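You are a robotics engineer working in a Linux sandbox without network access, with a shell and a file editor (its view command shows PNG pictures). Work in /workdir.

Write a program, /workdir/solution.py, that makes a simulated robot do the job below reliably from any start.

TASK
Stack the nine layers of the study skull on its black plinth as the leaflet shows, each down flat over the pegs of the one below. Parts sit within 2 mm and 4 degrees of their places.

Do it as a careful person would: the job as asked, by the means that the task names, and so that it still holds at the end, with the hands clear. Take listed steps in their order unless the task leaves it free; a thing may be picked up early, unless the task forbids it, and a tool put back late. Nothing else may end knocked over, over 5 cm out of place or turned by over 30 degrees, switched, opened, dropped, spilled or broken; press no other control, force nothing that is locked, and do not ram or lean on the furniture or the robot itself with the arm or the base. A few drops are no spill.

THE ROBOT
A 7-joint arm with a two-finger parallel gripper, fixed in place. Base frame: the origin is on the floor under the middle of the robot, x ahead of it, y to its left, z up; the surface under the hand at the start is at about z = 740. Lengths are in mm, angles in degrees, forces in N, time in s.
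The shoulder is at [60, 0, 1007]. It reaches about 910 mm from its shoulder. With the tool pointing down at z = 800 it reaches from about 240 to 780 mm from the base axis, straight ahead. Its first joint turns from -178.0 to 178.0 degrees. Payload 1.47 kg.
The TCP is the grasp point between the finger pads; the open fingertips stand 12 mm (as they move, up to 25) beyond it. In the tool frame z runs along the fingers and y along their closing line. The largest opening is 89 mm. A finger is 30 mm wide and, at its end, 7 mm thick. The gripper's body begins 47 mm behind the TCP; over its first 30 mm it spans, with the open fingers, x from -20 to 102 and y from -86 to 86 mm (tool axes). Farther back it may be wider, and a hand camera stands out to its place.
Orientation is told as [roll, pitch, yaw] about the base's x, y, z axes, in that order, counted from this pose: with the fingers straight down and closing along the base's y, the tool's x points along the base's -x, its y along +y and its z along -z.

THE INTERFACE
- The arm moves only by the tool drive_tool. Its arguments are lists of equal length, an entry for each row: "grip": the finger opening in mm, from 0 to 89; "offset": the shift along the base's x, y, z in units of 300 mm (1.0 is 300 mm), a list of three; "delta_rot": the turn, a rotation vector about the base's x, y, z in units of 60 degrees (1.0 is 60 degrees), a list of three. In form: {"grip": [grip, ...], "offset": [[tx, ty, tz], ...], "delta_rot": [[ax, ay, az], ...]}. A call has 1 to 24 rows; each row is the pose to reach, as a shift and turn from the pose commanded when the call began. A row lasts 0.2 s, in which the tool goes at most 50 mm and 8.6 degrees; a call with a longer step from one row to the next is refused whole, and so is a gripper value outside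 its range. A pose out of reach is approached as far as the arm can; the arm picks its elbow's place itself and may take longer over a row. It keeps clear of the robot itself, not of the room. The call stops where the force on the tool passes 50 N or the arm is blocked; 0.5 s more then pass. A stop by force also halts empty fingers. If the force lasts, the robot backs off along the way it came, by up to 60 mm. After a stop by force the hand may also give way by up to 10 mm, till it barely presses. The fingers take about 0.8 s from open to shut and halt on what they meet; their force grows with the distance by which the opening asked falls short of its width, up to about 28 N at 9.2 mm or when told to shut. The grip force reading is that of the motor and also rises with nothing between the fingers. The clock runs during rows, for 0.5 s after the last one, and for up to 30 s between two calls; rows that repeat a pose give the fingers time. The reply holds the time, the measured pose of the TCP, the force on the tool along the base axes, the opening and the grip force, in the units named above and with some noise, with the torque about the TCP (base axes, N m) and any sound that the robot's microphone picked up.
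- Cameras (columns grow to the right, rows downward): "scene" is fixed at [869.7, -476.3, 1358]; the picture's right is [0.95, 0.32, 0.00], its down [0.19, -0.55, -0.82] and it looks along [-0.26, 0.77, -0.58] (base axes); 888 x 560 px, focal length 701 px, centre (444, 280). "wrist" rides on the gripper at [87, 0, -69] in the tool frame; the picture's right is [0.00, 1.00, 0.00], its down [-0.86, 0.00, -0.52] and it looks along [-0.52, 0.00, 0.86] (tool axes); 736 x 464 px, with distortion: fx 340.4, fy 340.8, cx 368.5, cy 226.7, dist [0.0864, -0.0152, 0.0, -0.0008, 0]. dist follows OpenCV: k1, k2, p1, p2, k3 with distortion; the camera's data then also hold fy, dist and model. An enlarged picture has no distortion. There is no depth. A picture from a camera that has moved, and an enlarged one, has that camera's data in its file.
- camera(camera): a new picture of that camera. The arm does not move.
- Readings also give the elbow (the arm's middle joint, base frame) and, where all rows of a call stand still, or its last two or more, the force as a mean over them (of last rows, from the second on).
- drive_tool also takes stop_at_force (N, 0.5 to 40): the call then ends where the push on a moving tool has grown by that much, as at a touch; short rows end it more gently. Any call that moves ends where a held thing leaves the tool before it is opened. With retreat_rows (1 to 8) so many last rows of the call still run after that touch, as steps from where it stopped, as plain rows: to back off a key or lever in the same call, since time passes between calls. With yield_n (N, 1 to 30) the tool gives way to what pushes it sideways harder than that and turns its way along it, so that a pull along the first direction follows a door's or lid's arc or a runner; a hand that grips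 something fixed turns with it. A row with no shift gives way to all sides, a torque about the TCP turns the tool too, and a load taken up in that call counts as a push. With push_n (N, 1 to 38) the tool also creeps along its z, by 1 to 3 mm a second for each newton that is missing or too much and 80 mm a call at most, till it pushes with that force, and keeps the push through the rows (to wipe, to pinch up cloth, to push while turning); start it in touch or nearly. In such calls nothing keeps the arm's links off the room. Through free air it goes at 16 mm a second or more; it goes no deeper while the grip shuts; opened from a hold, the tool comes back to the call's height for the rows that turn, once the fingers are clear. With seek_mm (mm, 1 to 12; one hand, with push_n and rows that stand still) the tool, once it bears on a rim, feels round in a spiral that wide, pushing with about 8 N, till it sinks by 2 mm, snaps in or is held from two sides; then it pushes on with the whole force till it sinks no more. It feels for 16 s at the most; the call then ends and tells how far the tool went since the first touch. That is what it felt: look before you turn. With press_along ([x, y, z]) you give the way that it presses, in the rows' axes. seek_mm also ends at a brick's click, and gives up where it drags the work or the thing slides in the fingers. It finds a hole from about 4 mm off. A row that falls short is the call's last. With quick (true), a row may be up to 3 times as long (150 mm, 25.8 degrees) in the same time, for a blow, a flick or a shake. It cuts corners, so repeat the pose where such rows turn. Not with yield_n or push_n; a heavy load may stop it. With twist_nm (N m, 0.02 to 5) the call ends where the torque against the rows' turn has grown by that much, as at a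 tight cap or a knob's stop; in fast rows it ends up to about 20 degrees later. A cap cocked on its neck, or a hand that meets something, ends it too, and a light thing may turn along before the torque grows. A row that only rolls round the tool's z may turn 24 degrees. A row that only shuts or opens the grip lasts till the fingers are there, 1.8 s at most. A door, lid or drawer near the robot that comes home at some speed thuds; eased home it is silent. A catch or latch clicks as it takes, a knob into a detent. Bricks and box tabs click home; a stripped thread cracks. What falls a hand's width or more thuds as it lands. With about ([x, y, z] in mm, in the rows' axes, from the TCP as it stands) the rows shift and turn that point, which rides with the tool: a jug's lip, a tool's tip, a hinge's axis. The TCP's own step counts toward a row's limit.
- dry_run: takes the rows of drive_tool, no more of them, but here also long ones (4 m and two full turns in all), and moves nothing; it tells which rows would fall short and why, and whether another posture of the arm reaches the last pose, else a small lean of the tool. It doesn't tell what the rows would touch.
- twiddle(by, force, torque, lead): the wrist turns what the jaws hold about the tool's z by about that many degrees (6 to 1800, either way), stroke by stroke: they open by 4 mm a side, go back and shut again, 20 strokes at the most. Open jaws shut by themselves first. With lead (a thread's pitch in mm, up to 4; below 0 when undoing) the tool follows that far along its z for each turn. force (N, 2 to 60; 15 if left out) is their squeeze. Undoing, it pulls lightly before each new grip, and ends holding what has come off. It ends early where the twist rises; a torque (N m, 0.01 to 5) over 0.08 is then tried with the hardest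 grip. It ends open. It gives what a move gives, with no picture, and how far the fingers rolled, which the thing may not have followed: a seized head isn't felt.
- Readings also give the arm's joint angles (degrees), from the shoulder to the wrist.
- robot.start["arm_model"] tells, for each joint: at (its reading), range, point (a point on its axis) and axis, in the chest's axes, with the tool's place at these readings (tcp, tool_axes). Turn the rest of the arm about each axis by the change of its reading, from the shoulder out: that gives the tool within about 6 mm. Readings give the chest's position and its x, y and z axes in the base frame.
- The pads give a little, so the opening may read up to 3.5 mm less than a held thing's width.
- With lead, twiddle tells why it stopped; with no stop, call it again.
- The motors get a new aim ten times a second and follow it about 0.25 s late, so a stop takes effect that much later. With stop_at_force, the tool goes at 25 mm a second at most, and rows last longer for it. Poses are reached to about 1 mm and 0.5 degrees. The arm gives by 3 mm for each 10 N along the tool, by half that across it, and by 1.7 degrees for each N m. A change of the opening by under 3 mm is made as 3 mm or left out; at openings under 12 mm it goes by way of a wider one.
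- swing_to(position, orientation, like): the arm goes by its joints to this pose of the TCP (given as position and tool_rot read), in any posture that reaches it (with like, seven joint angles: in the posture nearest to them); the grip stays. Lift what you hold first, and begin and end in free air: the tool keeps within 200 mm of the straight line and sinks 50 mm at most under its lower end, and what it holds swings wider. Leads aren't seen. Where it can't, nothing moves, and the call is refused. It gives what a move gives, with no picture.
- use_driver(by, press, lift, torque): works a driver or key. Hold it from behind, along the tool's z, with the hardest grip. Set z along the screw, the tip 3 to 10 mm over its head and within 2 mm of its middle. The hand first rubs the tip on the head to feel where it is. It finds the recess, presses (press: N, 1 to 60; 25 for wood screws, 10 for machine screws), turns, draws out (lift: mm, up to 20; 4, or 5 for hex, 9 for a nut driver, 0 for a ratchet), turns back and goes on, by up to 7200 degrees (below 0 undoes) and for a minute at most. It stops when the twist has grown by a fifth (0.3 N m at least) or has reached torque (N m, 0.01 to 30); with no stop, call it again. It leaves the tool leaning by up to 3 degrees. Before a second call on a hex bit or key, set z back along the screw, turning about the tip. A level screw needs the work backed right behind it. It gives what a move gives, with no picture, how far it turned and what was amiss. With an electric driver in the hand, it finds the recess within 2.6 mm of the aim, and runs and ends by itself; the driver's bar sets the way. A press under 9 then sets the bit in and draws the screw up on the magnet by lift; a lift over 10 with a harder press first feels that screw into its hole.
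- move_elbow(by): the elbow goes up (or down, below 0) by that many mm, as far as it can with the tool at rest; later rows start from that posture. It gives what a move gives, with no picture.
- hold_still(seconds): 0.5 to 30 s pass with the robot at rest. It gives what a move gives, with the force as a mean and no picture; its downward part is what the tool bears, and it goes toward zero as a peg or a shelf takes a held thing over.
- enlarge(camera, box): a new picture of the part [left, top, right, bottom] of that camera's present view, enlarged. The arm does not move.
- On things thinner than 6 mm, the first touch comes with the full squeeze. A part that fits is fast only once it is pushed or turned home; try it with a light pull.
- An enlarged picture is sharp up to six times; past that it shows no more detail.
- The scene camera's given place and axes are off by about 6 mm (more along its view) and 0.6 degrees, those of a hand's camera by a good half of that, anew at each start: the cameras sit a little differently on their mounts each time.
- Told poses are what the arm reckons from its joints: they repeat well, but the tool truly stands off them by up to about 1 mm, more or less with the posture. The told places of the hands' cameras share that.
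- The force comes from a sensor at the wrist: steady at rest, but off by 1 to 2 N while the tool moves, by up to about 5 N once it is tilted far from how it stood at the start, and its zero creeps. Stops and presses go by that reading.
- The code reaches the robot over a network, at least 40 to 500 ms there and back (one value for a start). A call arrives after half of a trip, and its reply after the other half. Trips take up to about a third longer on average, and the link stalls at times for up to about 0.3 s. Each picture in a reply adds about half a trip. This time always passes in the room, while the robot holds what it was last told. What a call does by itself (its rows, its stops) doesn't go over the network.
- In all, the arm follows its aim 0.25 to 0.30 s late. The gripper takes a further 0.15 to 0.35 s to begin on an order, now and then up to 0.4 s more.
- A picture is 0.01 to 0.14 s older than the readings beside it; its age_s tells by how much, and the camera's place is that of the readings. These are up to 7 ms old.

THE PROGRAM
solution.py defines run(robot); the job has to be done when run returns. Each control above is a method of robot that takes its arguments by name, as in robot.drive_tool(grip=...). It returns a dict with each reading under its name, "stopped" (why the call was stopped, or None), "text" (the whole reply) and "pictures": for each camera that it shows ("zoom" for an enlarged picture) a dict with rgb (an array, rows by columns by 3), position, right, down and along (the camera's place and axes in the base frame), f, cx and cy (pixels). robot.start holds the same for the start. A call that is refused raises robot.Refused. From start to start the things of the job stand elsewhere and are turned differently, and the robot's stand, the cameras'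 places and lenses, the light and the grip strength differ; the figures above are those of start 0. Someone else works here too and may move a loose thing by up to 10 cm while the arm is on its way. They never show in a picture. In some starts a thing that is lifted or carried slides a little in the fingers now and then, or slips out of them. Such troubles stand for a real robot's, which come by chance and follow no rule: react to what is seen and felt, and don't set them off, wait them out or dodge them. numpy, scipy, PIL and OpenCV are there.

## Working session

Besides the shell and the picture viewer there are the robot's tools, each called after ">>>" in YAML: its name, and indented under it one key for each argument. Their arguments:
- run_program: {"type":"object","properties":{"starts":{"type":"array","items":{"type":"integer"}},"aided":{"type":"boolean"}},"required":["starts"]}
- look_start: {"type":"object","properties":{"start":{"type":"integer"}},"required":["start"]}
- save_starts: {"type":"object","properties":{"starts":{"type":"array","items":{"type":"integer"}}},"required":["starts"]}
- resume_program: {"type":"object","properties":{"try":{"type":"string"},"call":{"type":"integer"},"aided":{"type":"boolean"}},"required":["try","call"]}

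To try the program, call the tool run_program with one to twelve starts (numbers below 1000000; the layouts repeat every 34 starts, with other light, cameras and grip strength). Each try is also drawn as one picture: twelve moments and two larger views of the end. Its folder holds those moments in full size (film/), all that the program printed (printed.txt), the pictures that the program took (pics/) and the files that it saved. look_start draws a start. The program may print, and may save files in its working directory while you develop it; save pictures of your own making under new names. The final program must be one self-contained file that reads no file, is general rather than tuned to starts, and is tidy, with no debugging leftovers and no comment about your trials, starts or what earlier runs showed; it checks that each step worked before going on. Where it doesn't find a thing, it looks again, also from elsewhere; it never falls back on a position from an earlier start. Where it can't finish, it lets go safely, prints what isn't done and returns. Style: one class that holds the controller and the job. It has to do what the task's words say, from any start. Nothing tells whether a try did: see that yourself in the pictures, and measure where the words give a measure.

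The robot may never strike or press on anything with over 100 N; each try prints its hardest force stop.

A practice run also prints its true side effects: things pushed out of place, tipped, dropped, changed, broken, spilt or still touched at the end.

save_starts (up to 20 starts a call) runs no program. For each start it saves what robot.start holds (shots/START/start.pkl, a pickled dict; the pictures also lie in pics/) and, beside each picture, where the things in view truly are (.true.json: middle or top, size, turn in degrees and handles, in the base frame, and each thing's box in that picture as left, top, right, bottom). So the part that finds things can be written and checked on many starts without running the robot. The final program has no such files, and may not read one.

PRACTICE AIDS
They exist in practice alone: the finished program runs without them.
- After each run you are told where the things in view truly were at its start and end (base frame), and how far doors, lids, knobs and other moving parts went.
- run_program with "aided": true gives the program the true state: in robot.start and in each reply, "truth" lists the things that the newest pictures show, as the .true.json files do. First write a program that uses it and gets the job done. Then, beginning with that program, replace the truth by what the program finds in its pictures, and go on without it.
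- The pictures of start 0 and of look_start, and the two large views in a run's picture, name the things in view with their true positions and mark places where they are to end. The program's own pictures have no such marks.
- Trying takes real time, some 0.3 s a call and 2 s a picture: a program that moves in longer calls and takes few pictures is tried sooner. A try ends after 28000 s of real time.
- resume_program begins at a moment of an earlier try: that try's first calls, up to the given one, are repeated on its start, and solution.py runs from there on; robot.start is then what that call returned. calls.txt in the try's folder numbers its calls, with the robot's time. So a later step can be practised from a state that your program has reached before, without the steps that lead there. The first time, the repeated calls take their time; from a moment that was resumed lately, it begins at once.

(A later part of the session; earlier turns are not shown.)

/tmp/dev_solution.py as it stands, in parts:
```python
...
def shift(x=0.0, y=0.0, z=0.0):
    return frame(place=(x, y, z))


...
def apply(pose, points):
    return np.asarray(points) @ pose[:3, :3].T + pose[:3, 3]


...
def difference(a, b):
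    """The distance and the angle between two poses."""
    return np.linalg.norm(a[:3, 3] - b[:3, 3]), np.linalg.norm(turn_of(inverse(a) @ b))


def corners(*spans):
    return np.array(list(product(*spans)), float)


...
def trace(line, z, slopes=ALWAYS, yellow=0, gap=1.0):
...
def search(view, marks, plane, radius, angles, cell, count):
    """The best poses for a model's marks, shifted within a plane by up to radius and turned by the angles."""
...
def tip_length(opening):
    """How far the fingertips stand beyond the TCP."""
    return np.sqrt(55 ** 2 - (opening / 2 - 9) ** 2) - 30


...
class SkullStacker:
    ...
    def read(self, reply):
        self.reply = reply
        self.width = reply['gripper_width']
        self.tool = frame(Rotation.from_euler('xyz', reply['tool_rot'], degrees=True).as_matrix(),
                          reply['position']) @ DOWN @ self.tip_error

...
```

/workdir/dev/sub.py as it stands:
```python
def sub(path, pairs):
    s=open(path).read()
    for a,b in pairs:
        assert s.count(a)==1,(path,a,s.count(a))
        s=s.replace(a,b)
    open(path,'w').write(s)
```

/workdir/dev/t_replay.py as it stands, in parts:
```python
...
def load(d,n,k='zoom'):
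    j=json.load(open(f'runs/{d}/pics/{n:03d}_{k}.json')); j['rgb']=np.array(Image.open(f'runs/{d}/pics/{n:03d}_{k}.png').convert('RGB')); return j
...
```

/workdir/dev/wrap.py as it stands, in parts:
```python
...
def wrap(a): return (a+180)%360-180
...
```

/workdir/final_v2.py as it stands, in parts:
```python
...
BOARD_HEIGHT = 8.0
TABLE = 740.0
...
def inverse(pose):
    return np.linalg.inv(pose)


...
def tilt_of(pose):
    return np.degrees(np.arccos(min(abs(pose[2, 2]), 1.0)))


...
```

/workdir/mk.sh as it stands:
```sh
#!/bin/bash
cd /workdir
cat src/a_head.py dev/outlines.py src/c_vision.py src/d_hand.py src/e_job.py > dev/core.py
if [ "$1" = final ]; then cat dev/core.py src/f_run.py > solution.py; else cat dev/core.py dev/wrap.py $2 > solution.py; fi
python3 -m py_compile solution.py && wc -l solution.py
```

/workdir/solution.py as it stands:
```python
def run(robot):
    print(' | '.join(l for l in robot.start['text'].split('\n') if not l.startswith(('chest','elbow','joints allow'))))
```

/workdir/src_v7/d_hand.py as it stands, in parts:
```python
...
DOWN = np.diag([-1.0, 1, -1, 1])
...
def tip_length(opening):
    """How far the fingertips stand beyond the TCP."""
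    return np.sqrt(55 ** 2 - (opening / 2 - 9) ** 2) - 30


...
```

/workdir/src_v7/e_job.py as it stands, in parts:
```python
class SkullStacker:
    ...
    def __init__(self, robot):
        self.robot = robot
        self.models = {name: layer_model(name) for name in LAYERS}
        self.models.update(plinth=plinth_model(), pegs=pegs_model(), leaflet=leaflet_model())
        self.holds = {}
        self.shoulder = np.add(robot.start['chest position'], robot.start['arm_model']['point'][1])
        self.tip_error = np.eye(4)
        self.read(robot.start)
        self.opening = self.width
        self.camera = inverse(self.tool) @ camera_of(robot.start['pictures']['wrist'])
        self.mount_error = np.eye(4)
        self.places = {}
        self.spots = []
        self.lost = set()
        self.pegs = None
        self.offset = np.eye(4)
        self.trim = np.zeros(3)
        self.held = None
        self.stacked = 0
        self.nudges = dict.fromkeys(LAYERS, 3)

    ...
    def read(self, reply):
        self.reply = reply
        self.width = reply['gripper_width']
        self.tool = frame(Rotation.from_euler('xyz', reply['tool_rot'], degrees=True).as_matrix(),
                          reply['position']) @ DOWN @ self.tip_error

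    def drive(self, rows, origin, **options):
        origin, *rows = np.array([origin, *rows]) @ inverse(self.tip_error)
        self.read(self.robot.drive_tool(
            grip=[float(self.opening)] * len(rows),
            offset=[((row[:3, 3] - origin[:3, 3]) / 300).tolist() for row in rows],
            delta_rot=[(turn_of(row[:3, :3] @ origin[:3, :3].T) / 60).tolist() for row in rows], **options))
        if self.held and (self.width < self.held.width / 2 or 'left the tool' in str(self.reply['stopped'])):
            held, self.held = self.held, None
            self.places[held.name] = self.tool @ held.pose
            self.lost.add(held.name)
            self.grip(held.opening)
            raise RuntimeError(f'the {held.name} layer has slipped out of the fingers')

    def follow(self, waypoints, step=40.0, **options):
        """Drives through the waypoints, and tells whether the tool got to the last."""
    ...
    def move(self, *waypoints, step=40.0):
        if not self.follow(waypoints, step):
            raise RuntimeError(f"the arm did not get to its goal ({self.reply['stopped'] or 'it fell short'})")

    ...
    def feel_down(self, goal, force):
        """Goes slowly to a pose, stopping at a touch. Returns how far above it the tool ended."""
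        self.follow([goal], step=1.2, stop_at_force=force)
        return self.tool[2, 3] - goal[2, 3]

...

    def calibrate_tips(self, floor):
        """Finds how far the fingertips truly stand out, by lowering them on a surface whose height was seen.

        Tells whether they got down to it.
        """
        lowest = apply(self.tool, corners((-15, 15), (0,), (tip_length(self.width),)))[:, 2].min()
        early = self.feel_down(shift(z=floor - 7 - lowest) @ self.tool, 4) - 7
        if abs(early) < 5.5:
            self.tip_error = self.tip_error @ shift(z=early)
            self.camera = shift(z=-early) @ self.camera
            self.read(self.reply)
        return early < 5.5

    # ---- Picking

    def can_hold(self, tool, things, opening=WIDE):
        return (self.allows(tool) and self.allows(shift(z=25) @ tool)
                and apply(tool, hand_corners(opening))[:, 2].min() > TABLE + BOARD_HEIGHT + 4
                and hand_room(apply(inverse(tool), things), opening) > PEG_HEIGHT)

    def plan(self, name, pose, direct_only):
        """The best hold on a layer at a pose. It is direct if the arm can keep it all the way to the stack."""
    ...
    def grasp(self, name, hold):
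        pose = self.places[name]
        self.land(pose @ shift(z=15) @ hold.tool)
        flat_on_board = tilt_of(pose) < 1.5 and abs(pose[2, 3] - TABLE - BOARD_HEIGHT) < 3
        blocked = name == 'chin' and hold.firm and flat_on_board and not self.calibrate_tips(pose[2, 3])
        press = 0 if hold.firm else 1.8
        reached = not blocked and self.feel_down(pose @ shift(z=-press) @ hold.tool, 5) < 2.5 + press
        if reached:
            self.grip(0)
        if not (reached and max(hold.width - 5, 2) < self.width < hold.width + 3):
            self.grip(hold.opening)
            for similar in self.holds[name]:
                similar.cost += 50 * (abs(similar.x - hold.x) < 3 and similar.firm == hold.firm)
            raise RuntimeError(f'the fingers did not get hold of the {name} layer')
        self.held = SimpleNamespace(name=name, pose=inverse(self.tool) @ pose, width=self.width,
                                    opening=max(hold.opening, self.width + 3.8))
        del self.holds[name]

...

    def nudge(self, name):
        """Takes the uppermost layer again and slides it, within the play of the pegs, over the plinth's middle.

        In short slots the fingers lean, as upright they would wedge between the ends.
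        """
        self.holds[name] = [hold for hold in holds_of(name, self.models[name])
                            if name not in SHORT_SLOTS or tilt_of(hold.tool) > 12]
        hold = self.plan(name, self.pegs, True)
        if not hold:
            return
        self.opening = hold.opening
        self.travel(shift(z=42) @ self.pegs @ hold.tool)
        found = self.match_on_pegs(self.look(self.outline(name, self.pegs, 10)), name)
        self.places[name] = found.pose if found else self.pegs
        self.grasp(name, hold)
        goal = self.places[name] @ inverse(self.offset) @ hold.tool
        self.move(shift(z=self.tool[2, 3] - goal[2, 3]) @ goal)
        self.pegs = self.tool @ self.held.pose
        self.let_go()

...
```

>>> resume_program:
  try: "035_start250"
  call: 36

```text
start 250: the program ran to its end; ended at 89 s after 0 calls; force stops 0; side effects: none; picture: runs/038_start250/film.png
truly, at the start (base frame, mm): skull plinth middle [361.0, -228.0, 751.0], turned -86.0 degrees; chin layer middle [379.0, -405.0, 757.0], turned -92.0 degrees; lower teeth layer middle [558.0, -84.0, 757.0], turned -31.0 degrees; upper teeth layer middle [584.0, -544.0, 757.0], turned 179.0 degrees; cheek layer middle [555.0, -411.0, 757.0], turned -92.0 degrees; eye layer middle [418.0, -24.0, 757.0], turned -5.0 degrees; brow layer middle [371.0, -523.0, 757.0], turned -92.0 degrees; forehead layer middle [606.0, 130.0, 754.0], turned -93.0 degrees; dome layer middle [308.0, 59.0, 756.0], turned -90.0 degrees; crown layer middle [415.0, 164.0, 754.0], turned -71.0 degrees; layer board middle [465.0, -467.0, 744.0], turned -92.0 degrees; skull board middle [430.0, 0.0, 744.0], turned -90.0 degrees
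truly, at the end (base frame, mm): skull plinth middle [361.0, -228.0, 751.0], turned -86.0 degrees; chin layer middle [380.0, -407.0, 757.0], turned -92.0 degrees; lower teeth layer middle [558.0, -84.0, 757.0], turned -31.0 degrees; upper teeth layer middle [586.0, -544.0, 757.0], turned 179.0 degrees; cheek layer middle [556.0, -412.0, 757.0], turned -92.0 degrees; brow layer middle [372.0, -525.0, 757.0], turned -92.0 degrees; forehead layer middle [606.0, 130.0, 754.0], turned -93.0 degrees; dome layer middle [308.0, 59.0, 756.0], turned -90.0 degrees; crown layer middle [415.0, 164.0, 754.0], turned -71.0 degrees; layer board middle [466.0, -469.0, 744.0], turned -92.0 degrees; skull leaflet middle [767.0, -315.0, 873.0], turned -93.0 degrees; skull board middle [430.0, 0.0, 744.0], turned -90.0 degrees
clock: 89.2 | position: [364.7, -403.7, 761.6] | tool_rot: [0.0, 0.1, 178.0] | force: [0.2, -0.2, 0.0] | wrist_torque: [0.01, 0.02, 0.01] | gripper_width: 85.5 | finger_force: 0.1 | joint angles: [-46.6, 25.7, -6.4, 120.4, 5.1, 34.1, -54.6] | stopped in row 2: the held thing left the tool; the commanded pose is now the measured one
```

>>> resume_program:
  try: "035_start250"
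  call: 46

```text
start 250: the program ran to its end; ended at 103 s after 0 calls; force stops 0; side effects: ls layer1 is still touched; picture: runs/039_start250/film.png
truly, at the start (base frame, mm): skull plinth middle [361.0, -228.0, 751.0], turned -86.0 degrees; chin layer middle [379.0, -405.0, 757.0], turned -92.0 degrees; lower teeth layer middle [558.0, -84.0, 757.0], turned -31.0 degrees; upper teeth layer middle [584.0, -544.0, 757.0], turned 179.0 degrees; cheek layer middle [555.0, -411.0, 757.0], turned -92.0 degrees; eye layer middle [418.0, -24.0, 757.0], turned -5.0 degrees; brow layer middle [371.0, -523.0, 757.0], turned -92.0 degrees; forehead layer middle [606.0, 130.0, 754.0], turned -93.0 degrees; dome layer middle [308.0, 59.0, 756.0], turned -90.0 degrees; crown layer middle [415.0, 164.0, 754.0], turned -71.0 degrees; layer board middle [465.0, -467.0, 744.0], turned -92.0 degrees; skull board middle [430.0, 0.0, 744.0], turned -90.0 degrees
truly, at the end (base frame, mm): skull plinth middle [361.0, -228.0, 751.0], turned -86.0 degrees; chin layer middle [360.0, -228.0, 769.0], turned -86.0 degrees; lower teeth layer middle [558.0, -84.0, 757.0], turned -31.0 degrees; upper teeth layer middle [587.0, -545.0, 757.0], turned 179.0 degrees; cheek layer middle [556.0, -413.0, 757.0], turned -91.0 degrees; eye layer middle [418.0, -24.0, 757.0], turned -5.0 degrees; brow layer middle [373.0, -526.0, 757.0], turned -92.0 degrees; forehead layer middle [606.0, 130.0, 754.0], turned -93.0 degrees; dome layer middle [308.0, 59.0, 756.0], turned -90.0 degrees; skull board middle [430.0, 0.0, 744.0], turned -90.0 degrees; layer board middle [466.0, -469.0, 744.0], turned -91.0 degrees; skull leaflet middle [767.0, -315.0, 873.0], turned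 -93.0 degrees
clock: 103.3 | position: [345.4, -228.8, 776.4] | tool_rot: [0.0, 0.2, -175.0] | force: [-0.1, 0.1, 0.1] | wrist_torque: [-0.02, 0.02, 0.02] | gripper_width: 73.3 | finger_force: 27.7 | joint angles: [-36.7, 3.3, -2.0, 150.6, 0.6, 26.0, -44.3] | stopped in row 3: the force on the tool changed by as much as was asked; the commanded pose now lies on the row's line, as far along as the tool got
```

```bash
cd /workdir && cp final_v2.py solution.py && python3 - <<'E'
import pickle,numpy as np
rec=pickle.load(open('runs/036_start254/rec.pkl','rb'))
L=('plinth','chin','lower teeth','upper teeth','cheek','eye','brow','forehead','dome','crown')
for k,r in enumerate(rec):
    if r['who']=='match_on_pegs':
        print(k,r['name'][:5].ljust(5),' '.join(f"{r['truth'][n]['centre'][0]:.0f},{r['truth'][n]['centre'][1]:.0f}" for n in L[:L.index(r['name'])+1]))
r=rec[46]; print(r['f'],r['centre']); 
for n in L[:6]: print(r['truth'][n])
E
ls runs/036_start254/pics | head -12
```

```text
10 chin  583,328 583,329
17 lower 583,328 582,329 588,323
24 upper 583,328 582,329 588,323 591,319
31 cheek 583,328 583,329 588,323 592,320 595,316
34 cheek 583,328 583,329 588,323 592,320 595,316
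35 cheek 583,328 582,329 588,323 591,319 593,315
38 cheek 583,328 582,329 588,323 591,319 593,315
39 cheek 583,328 582,329 587,323 590,319 593,316
46 eye   583,328 582,329 588,323 591,320 595,317 597,314
53 brow  583,328 582,329 588,323 591,320 595,317 597,315 596,316
60 foreh 583,328 582,329 588,323 591,320 595,317 597,315 596,315 598,312
67 dome  583,328 582,329 588,323 591,320 595,317 597,315 597,315 599,312 597,315
70 dome  583,328 582,329 588,323 591,320 595,317 597,315 597,315 599,312 597,315
71 dome  583,328 582,329 588,323 591,320 595,317 597,315 597,315 598,313 596,316
77 crown 583,328 582,329 588,323 591,320 595,317 597,315 597,315 599,312 597,314 592,319
78 crown 583,328 582,329 588,323 591,320 595,317 597,315 597,315 599,312 597,314 592,319
79 crown 583,328 582,329 588,323 591,320 595,317 597,315 597,315 599,312 597,314 592,319
81 crown 583,328 582,329 588,323 591,320 595,317 597,315 597,315 599,312 597,314 592,319
82 crown 583,328 582,329 588,323 592,319 595,316 598,314 597,314 599,312 596,314 592,320
83 crown 583,328 582,329 588,323 592,319 595,316 598,314 597,314 599,312 596,314 592,320
84 crown 583,328 582,329 588,323 592,319 595,316 598,314 597,314 599,312 596,314 592,320
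607.8 [372.1 286.6]
{'name': 'skull plinth', 'centre': [583.0, 328.0, 751.0], 'size': [110.0, 176.0, 23.0], 'yaw': -137.0, 'tilt': 0, 'foot_top_z': [740.0, 763.0]}
{'name': 'chin layer', 'centre': [582.0, 329.0, 765.0], 'size': [74.0, 134.0, 18.0], 'yaw': -137.0, 'tilt': 0, 'foot_top_z': [756.0, 774.0]}
{'name': 'lower teeth layer', 'centre': [588.0, 323.0, 776.0], 'size': [81.0, 140.0, 18.0], 'yaw': -137.0, 'tilt': 0, 'foot_top_z': [767.0, 785.0]}
{'name': 'upper teeth layer', 'centre': [591.0, 320.0, 787.0], 'size': [91.0, 142.0, 18.0], 'yaw': -137.0, 'tilt': 0, 'foot_top_z': [778.0, 797.0]}
{'name': 'cheek layer', 'centre': [595.0, 317.0, 799.0], 'size': [91.0, 135.0, 18.0], 'yaw': -137.0, 'tilt': 0, 'foot_top_z': [790.0, 808.0]}
{'name': 'eye layer', 'centre': [597.0, 314.0, 810.0], 'size': [89.0, 129.0, 18.0], 'yaw': -137.0, 'tilt': 0, 'foot_top_z': [801.0, 819.0]}
000_scene.json
000_scene.png
000_wrist.json
000_wrist.png
005_zoom.json
005_zoom.png
008_zoom.json
008_zoom.png
011_zoom.json
011_zoom.png
014_zoom.json
014_zoom.png
```

```bash
cd /workdir && cat > /tmp/e.py <<'E'
import sys; sys.path.insert(0,'dev')
from sub import sub
sub('src/e_job.py', [
("""        self.follow([goal], step=1.2, stop_at_force=force)
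""","""        self.follow([goal], step=np.clip(difference(self.tool, goal)[0] / 19, 1.2, 2), stop_at_force=force)
"""),
("""        Tells whether they got down to it.
        \"\"\"
        lowest = apply(self.tool, corners((-15, 15), (0,), (tip_length(self.width),)))[:, 2].min()
        early = self.feel_down(shift(z=floor - 7 - lowest) @ self.tool, 4) - 7
""","""        Tells whether they got down to it. The robot may stop as they leave it, taking that for a lost hold.
        \"\"\"
        above = self.tool
        lowest = apply(above, corners((-15, 15), (0,), (tip_length(self.width),)))[:, 2].min()
        early = self.feel_down(shift(z=floor - 7 - lowest) @ above, 4) - 7
        if not self.follow([above], step=8):
            self.move(above, step=8)
"""),
("""        reached = not blocked and self.feel_down(pose @ shift(z=-press) @ hold.tool, 5) < 2.5 + press
""","""        reached = not blocked and abs(self.feel_down(pose @ shift(z=-press) @ hold.tool, 5)) < 2.5 + press
"""),
])
E
python3 /tmp/e.py && ./mk.sh && grep -h -B3 -A1 "^TIPS" runs/033_*/trace.txt | grep -v HOLD | cut -c1-150 | head -40; grep -h "feel_down left" runs/03[0-3]_*/trace.txt | awk '$3<-1' 
```

```text
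1320 solution.py
   . 37 drive 22 113.3 [402.4, -432.4, 761.0] [-0.1, 0.0, 3.8] F [0.0, 0.4, 2.6] w 86.0 ff 0.7 q [-24, 37, -30, 108, 27, 42, 107]  
   . 38 drive 6 114.9 [402.7, -433.9, 764.2] [-0.1, 0.0, 3.7] F [-0.6, 0.5, 6.3] w 77.2 ff 3.6 q [-24, 37, -30, 108, 26, 43, 107] stopped in row 4: th
 feel_down left 9.72 xy [ 0.7 -2.1]
TIPS 2.72 True
   . 39 drive 9 117.5 [402.3, -430.0, 768.9] [-0.1, 0.0, 3.7] F [0.3, -0.5, 0.1] w 86.5 ff 0.1 q [-23, 36, -31, 109, 26, 43, 108]  mean force: [0.04, 
--
   . 40 drive 4 100.5 [378.8, -304.8, 784.0] [0.4, 0.1, 177.4] F [0.6, -0.3, 0.1] w 86.1 ff 0.1 q [-53, 13, 9, 135, -5, 32, -38]  mean force: [0.5, -0
   . 41 drive 22 105.5 [379.0, -305.0, 761.5] [0.3, 0.0, 177.4] F [-0.1, -0.1, 0.7] w 86.1 ff 0.3 q [-53, 17, 9, 135, -6, 28, -37] stopped in row 22: 
 feel_down left 7.3 xy [ 0.2 -0.2]
TIPS 0.3 True
   . 42 drive 9 108.0 [378.2, -304.3, 769.2] [0.4, 0.1, 177.4] F [0.2, -0.3, -0.3] w 86.1 ff 0.0 q [-53, 15, 9, 135, -5, 29, -37]  mean force: [0.15, 
--
   . 32 drive 4 77.0 [639.3, 38.7, 784.3] [0.0, -0.3, -43.7] F [-0.1, 0.0, 0.0] w 85.9 ff 0.0 q [6, 34, -2, 101, 1, 44, -133]  mean force: [-0.12, -0.
   . 33 drive 22 82.1 [639.4, 38.9, 761.1] [0.0, -0.3, -43.7] F [-0.1, 0.3, 1.0] w 85.9 ff 0.0 q [5, 37, -2, 101, 1, 42, -133] stopped in row 22: the 
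 feel_down left 6.76 xy [0.1 0.2]
TIPS -0.24 True
   . 34 drive 9 84.5 [638.8, 38.9, 768.4] [0.0, -0.3, -43.2] F [-0.1, 0.0, -0.2] w 85.9 ff 0.0 q [5, 36, -2, 101, 1, 43, -134]  mean force: [-0.02, 0.
--
   . 29 drive 4 78.6 [538.4, 90.4, 784.2] [-0.3, -0.4, -131.8] F [0.0, -0.2, 0.2] w 86.1 ff 0.0 q [21, 20, -10, 124, 6, 36, -42]  mean force: [0.0, -0
   . 30 drive 22 84.0 [538.2, 91.0, 761.3] [-0.1, -0.2, -131.9] F [-0.7, 0.2, 1.5] w 86.1 ff 0.3 q [20, 23, -10, 124, 7, 33, -42] stopped in row 22: t
 feel_down left 7.51 xy [-0.2  0.6]
TIPS 0.51 True
   . 31 drive 9 86.8 [538.2, 90.5, 769.6] [-0.2, -0.2, -131.9] F [0.0, -0.1, 0.0] w 86.1 ff 0.1 q [20, 22, -10, 124, 6, 34, -42]  mean force: [-0.04, 
--
   . 41 drive 4 117.5 [378.1, -311.2, 784.3] [0.1, -0.3, 180.0] F [-0.5, 0.3, -0.1] w 86.0 ff 0.1 q [-38, 14, -6, 134, 2, 32, -46]  mean force: [-0.46
   . 42 drive 22 122.8 [378.9, -311.4, 761.1] [0.1, -0.2, 180.0] F [-0.5, 0.2, 1.3] w 86.0 ff 0.6 q [-39, 17, -5, 134, 3, 29, -46] stopped in row 22: 
 feel_down left 6.55 xy [ 0.8 -0.2]
TIPS -0.45 True
   . 43 drive 9 125.4 [378.3, -310.7, 769.0] [0.1, -0.3, 179.9] F [-0.5, 0.2, 0.0] w 86.0 ff 0.0 q [-39, 16, -6, 134, 2, 30, -46]  mean force: [-0.51,
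--
   . 30 drive 4 78.1 [633.7, 51.8, 785.2] [-0.2, -0.2, 41.0] F [0.0, 0.3, 0.0] w 86.0 ff 0.1 q [7, 33, -2, 103, 2, 44, 143]  mean force: [0.23, 0.36, 
   . 31 drive 22 83.3 [633.9, 51.7, 762.3] [-0.1, -0.2, 41.0] F [0.0, 0.0, 1.2] w 86.0 ff 0.7 q [7, 36, -2, 103, 2, 41, 143] stopped in row 22: the fo
 feel_down left 7.57 xy [ 0.2 -0.1]
TIPS 0.57 True
   . 32 drive 9 85.8 [633.4, 51.8, 770.4] [-0.2, -0.3, 41.0] F [0.0, 0.4, -0.1] w 86.0 ff 0.1 q [7, 35, -2, 103, 2, 42, 143]  mean force: [0.0, 0.39, 
--
   . 33 drive 4 83.5 [567.4, 56.2, 784.3] [0.3, -0.3, -135.0] F [-0.4, -0.2, 0.1] w 85.8 ff 0.1 q [2, 23, 5, 119, -4, 38, -36]  mean force: [-0.37, -0
   . 34 drive 22 88.8 [568.1, 56.3, 761.3] [0.2, -0.3, -135.0] F [-1.0, 0.0, 1.4] w 86.6 ff 0.9 q [2, 26, 5, 119, -4, 35, -36] stopped in row 22: the 
 feel_down left 6.84 xy [0.7 0.1]
TIPS -0.16 True
 feel_down left -3.5 xy [-0.16  2.11]
```

```bash
cd /workdir && python3 - <<'E'
import glob,re,numpy as np
for f in sorted(glob.glob('runs/0[23]*/trace.txt'))[-75:]:
    L=open(f).read().split('\n')
    for i,l in enumerate(L):
        if l.startswith('TIPS'):
            m=re.search(r'drive (\d+) \S+ \[.*?, .*?, (.*?)\].*F \[(.*?)\] w (\S+) ff (\S+).*?(row \d+|$)',L[i-2])
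            z=[x for x in L[:i] if 'sight chin' in x][-1].split(' z ')[1].split()[0]
            print(f[5:-10].replace('start',''),l[5:11],'rows',m[1],'z',m[2],'Fz',m[3].split(',')[2],'w',m[4],m[6],'seen',z)
            break
E
```

```text
021_19 0.34 T rows 6 z 761.7 Fz  8.9 w 82.9 row 4 seen 748.09
021_26 0.63 T rows 6 z 762.0 Fz  6.4 w 83.1 row 3 seen 748.21
021_9 -0.05  rows 22 z 761.3 Fz  0.5 w 85.9 row 22 seen 748.03
023_14 0.42 T rows 22 z 761.4 Fz  1.0 w 86.0 row 22 seen 747.72
023_19 -0.85  rows 22 z 760.6 Fz  1.0 w 86.1 row 22 seen 748.20
023_21 0.19 T rows 22 z 761.5 Fz  1.0 w 86.0 row 22 seen 748.02
023_3 0.75 T rows 22 z 761.9 Fz  0.9 w 86.0 row 22 seen 747.92
023_6 -0.31  rows 22 z 761.0 Fz  1.7 w 85.9 row 22 seen 747.96
023_8 0.47 T rows 22 z 761.4 Fz  0.6 w 86.1 row 22 seen 747.71
024_11 0.95 T rows 22 z 761.4 Fz  0.5 w 86.1 row 22 seen 747.26
024_13 -0.11  rows 6 z 760.9 Fz  1.3 w 86.2 row 3 seen 747.81
024_16 3.26 T rows 6 z 764.8 Fz  7.2 w 77.2 row 3 seen 748.31
024_4 0.7 Tr rows 22 z 761.6 Fz  1.5 w 86.1 row 22 seen 747.71
025_17 -0.3 T rows 22 z 761.3 Fz  0.7 w 86.1 row 22 seen 748.39
025_18 -0.27  rows 6 z 761.2 Fz  1.5 w 86.0 row 3 seen 748.13
025_20 0.15 T rows 22 z 761.4 Fz  1.5 w 86.0 row 22 seen 748.00
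025_23 0.25 T rows 22 z 761.5 Fz  1.1 w 85.9 row 22 seen 747.98
025_25 0.94 T rows 22 z 761.8 Fz  1.0 w 86.1 row 22 seen 747.65
025_28 0.09 T rows 22 z 761.8 Fz  0.5 w 85.8 row 22 seen 748.37
025_31 0.98 T rows 22 z 762.0 Fz  1.1 w 86.1 row 22 seen 747.72
025_38 -0.05  rows 22 z 761.3 Fz  2.0 w 85.8 row 22 seen 748.01
025_45 0.18 T rows 22 z 761.6 Fz  1.5 w 86.0 row 22 seen 748.13
025_50 0.51 T rows 22 z 761.4 Fz  1.1 w 86.0 row 22 seen 747.63
026_17 0.16 T rows 22 z 761.5 Fz  1.3 w 86.1 row 22 seen 748.15
026_31 1.1 Tr rows 22 z 762.1 Fz  1.2 w 86.1 row 22 seen 747.75
027_100 0.37 T rows 22 z 761.8 Fz  1.2 w 85.9 row 22 seen 748.13
027_101 0.12 T rows 22 z 761.5 Fz  1.5 w 86.0 row 22 seen 748.09
027_102 0.21 T rows 22 z 761.2 Fz  0.9 w 86.1 row 22 seen 747.80
027_103 0.55 T rows 22 z 761.8 Fz  1.4 w 86.0 row 22 seen 747.99
027_104 -0.32  rows 22 z 761.0 Fz  1.1 w 86.0 row 22 seen 748.06
027_105 0.35 T rows 22 z 761.4 Fz  0.8 w 85.9 row 22 seen 747.67
027_106 0.28 T rows 22 z 761.1 Fz  1.0 w 86.1 row 22 seen 747.58
027_107 0.51 T rows 22 z 761.6 Fz  1.1 w 86.0 row 22 seen 747.75
027_108 0.23 T rows 22 z 761.5 Fz  0.6 w 86.2 row 22 seen 748.09
027_109 -0.68  rows 22 z 761.1 Fz  1.1 w 86.2 row 22 seen 748.26
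027_110 0.81 T rows 22 z 761.9 Fz  1.2 w 86.0 row 22 seen 747.81
027_111 0.68 T rows 6 z 761.8 Fz  5.4 w 84.5 row 3 seen 747.86
029_216 0.47 T rows 22 z 761.6 Fz  0.6 w 86.0 row 22 seen 747.90
033_226 2.72 T rows 6 z 764.2 Fz  6.3 w 77.2 row 4 seen 748.25
033_227 0.3 Tr rows 22 z 761.5 Fz  0.7 w 86.1 row 22 seen 747.98
033_228 -0.24  rows 22 z 761.1 Fz  1.0 w 85.9 row 22 seen 747.99
033_229 0.51 T rows 22 z 761.3 Fz  1.5 w 86.1 row 22 seen 747.49
033_230 -0.45  rows 22 z 761.1 Fz  1.3 w 86.0 row 22 seen 748.24
033_231 0.57 T rows 22 z 762.3 Fz  1.2 w 86.0 row 22 seen 748.45
033_232 -0.16  rows 22 z 761.3 Fz  1.4 w 86.6 row 22 seen 748.07
033_233 0.4 Tr rows 22 z 761.4 Fz  0.9 w 86.1 row 22 seen 747.76
033_234 0.34 T rows 22 z 761.6 Fz  1.3 w 86.1 row 22 seen 748.04
033_235 0.42 T rows 22 z 761.3 Fz  1.0 w 86.1 row 22 seen 747.61
033_236 -0.49  rows 6 z 761.1 Fz  1.7 w 86.4 row 4 seen 748.31
033_237 0.3 Tr rows 22 z 761.4 Fz  1.3 w 86.0 row 22 seen 747.85
036_250 -0.29  rows 22 z 760.6 Fz  0.7 w 86.1 row 22 seen 747.67
036_254 1.64 T rows 22 z 762.2 Fz  1.1 w 86.1 row 22 seen 747.34
```

```bash
cd /workdir && cat > /tmp/e.py <<'E'
import sys,re; sys.path.insert(0,'dev')
from sub import sub
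s=open('src/e_job.py').read()
a=s.index('    def calibrate_tips'); b=s.index('    # ---- Picking')
open('src/e_job.py','w').write(s[:a]+s[b:])
sub('src/e_job.py', [
("""        self.tip_error = np.eye(4)
""",""),
("""                          reply['position']) @ DOWN @ self.tip_error
""","""                          reply['position']) @ DOWN
"""),
("""        origin, *rows = np.array([origin, *rows]) @ inverse(self.tip_error)
""",""),
("""        flat_on_board = tilt_of(pose) < 1.5 and abs(pose[2, 3] - TABLE - BOARD_HEIGHT) < 3
        blocked = name == 'chin' and hold.firm and flat_on_board and not self.calibrate_tips(pose[2, 3])
""",""),
("reached = not blocked and abs(","reached = abs("),
])
sub('src/d_hand.py',[("(opening / 2 - 9) ** 2) - 30","(opening / 2 - 9) ** 2) - 29.8")])
s=open('dev/wrap.py').read()
a=s.index('    def calibrate_tips'); b=s.index('    def nudge')
open('dev/wrap.py','w').write(s[:a]+s[b:])
E
python3 /tmp/e.py && ./mk.sh final && grep -n "tip_error\|calibrate_tips" solution.py; python3 -m pyflakes solution.py 2>&1 | head; cp solution.py final_v3.py; diff final_v2.py final_v3.py
```

```text
1227 solution.py
python3.13: No module named pyflakes
455c455
<     return np.sqrt(55 ** 2 - (opening / 2 - 9) ** 2) - 30
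---
>     return np.sqrt(55 ** 2 - (opening / 2 - 9) ** 2) - 29.8
512d511
<         self.tip_error = np.eye(4)
533c532
<                           reply['position']) @ DOWN @ self.tip_error
---
>                           reply['position']) @ DOWN
536d534
<         origin, *rows = np.array([origin, *rows]) @ inverse(self.tip_error)
576c574
<         self.follow([goal], step=1.2, stop_at_force=force)
---
>         self.follow([goal], step=np.clip(difference(self.tool, goal)[0] / 19, 1.2, 2), stop_at_force=force)
864,876d861
<     def calibrate_tips(self, floor):
<         """Finds how far the fingertips truly stand out, by lowering them on a surface whose height was seen.
< 
<         Tells whether they got down to it.
<         """
<         lowest = apply(self.tool, corners((-15, 15), (0,), (tip_length(self.width),)))[:, 2].min()
<         early = self.feel_down(shift(z=floor - 7 - lowest) @ self.tool, 4) - 7
<         if abs(early) < 5.5:
<             self.tip_error = self.tip_error @ shift(z=early)
<             self.camera = shift(z=-early) @ self.camera
<             self.read(self.reply)
<         return early < 5.5
< 
939,940d923
<         flat_on_board = tilt_of(pose) < 1.5 and abs(pose[2, 3] - TABLE - BOARD_HEIGHT) < 3
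<         blocked = name == 'chin' and hold.firm and flat_on_board and not self.calibrate_tips(pose[2, 3])
942c925
<         reached = not blocked and self.feel_down(pose @ shift(z=-press) @ hold.tool, 5) < 2.5 + press
---
>         reached = abs(self.feel_down(pose @ shift(z=-press) @ hold.tool, 5)) < 2.5 + press
```

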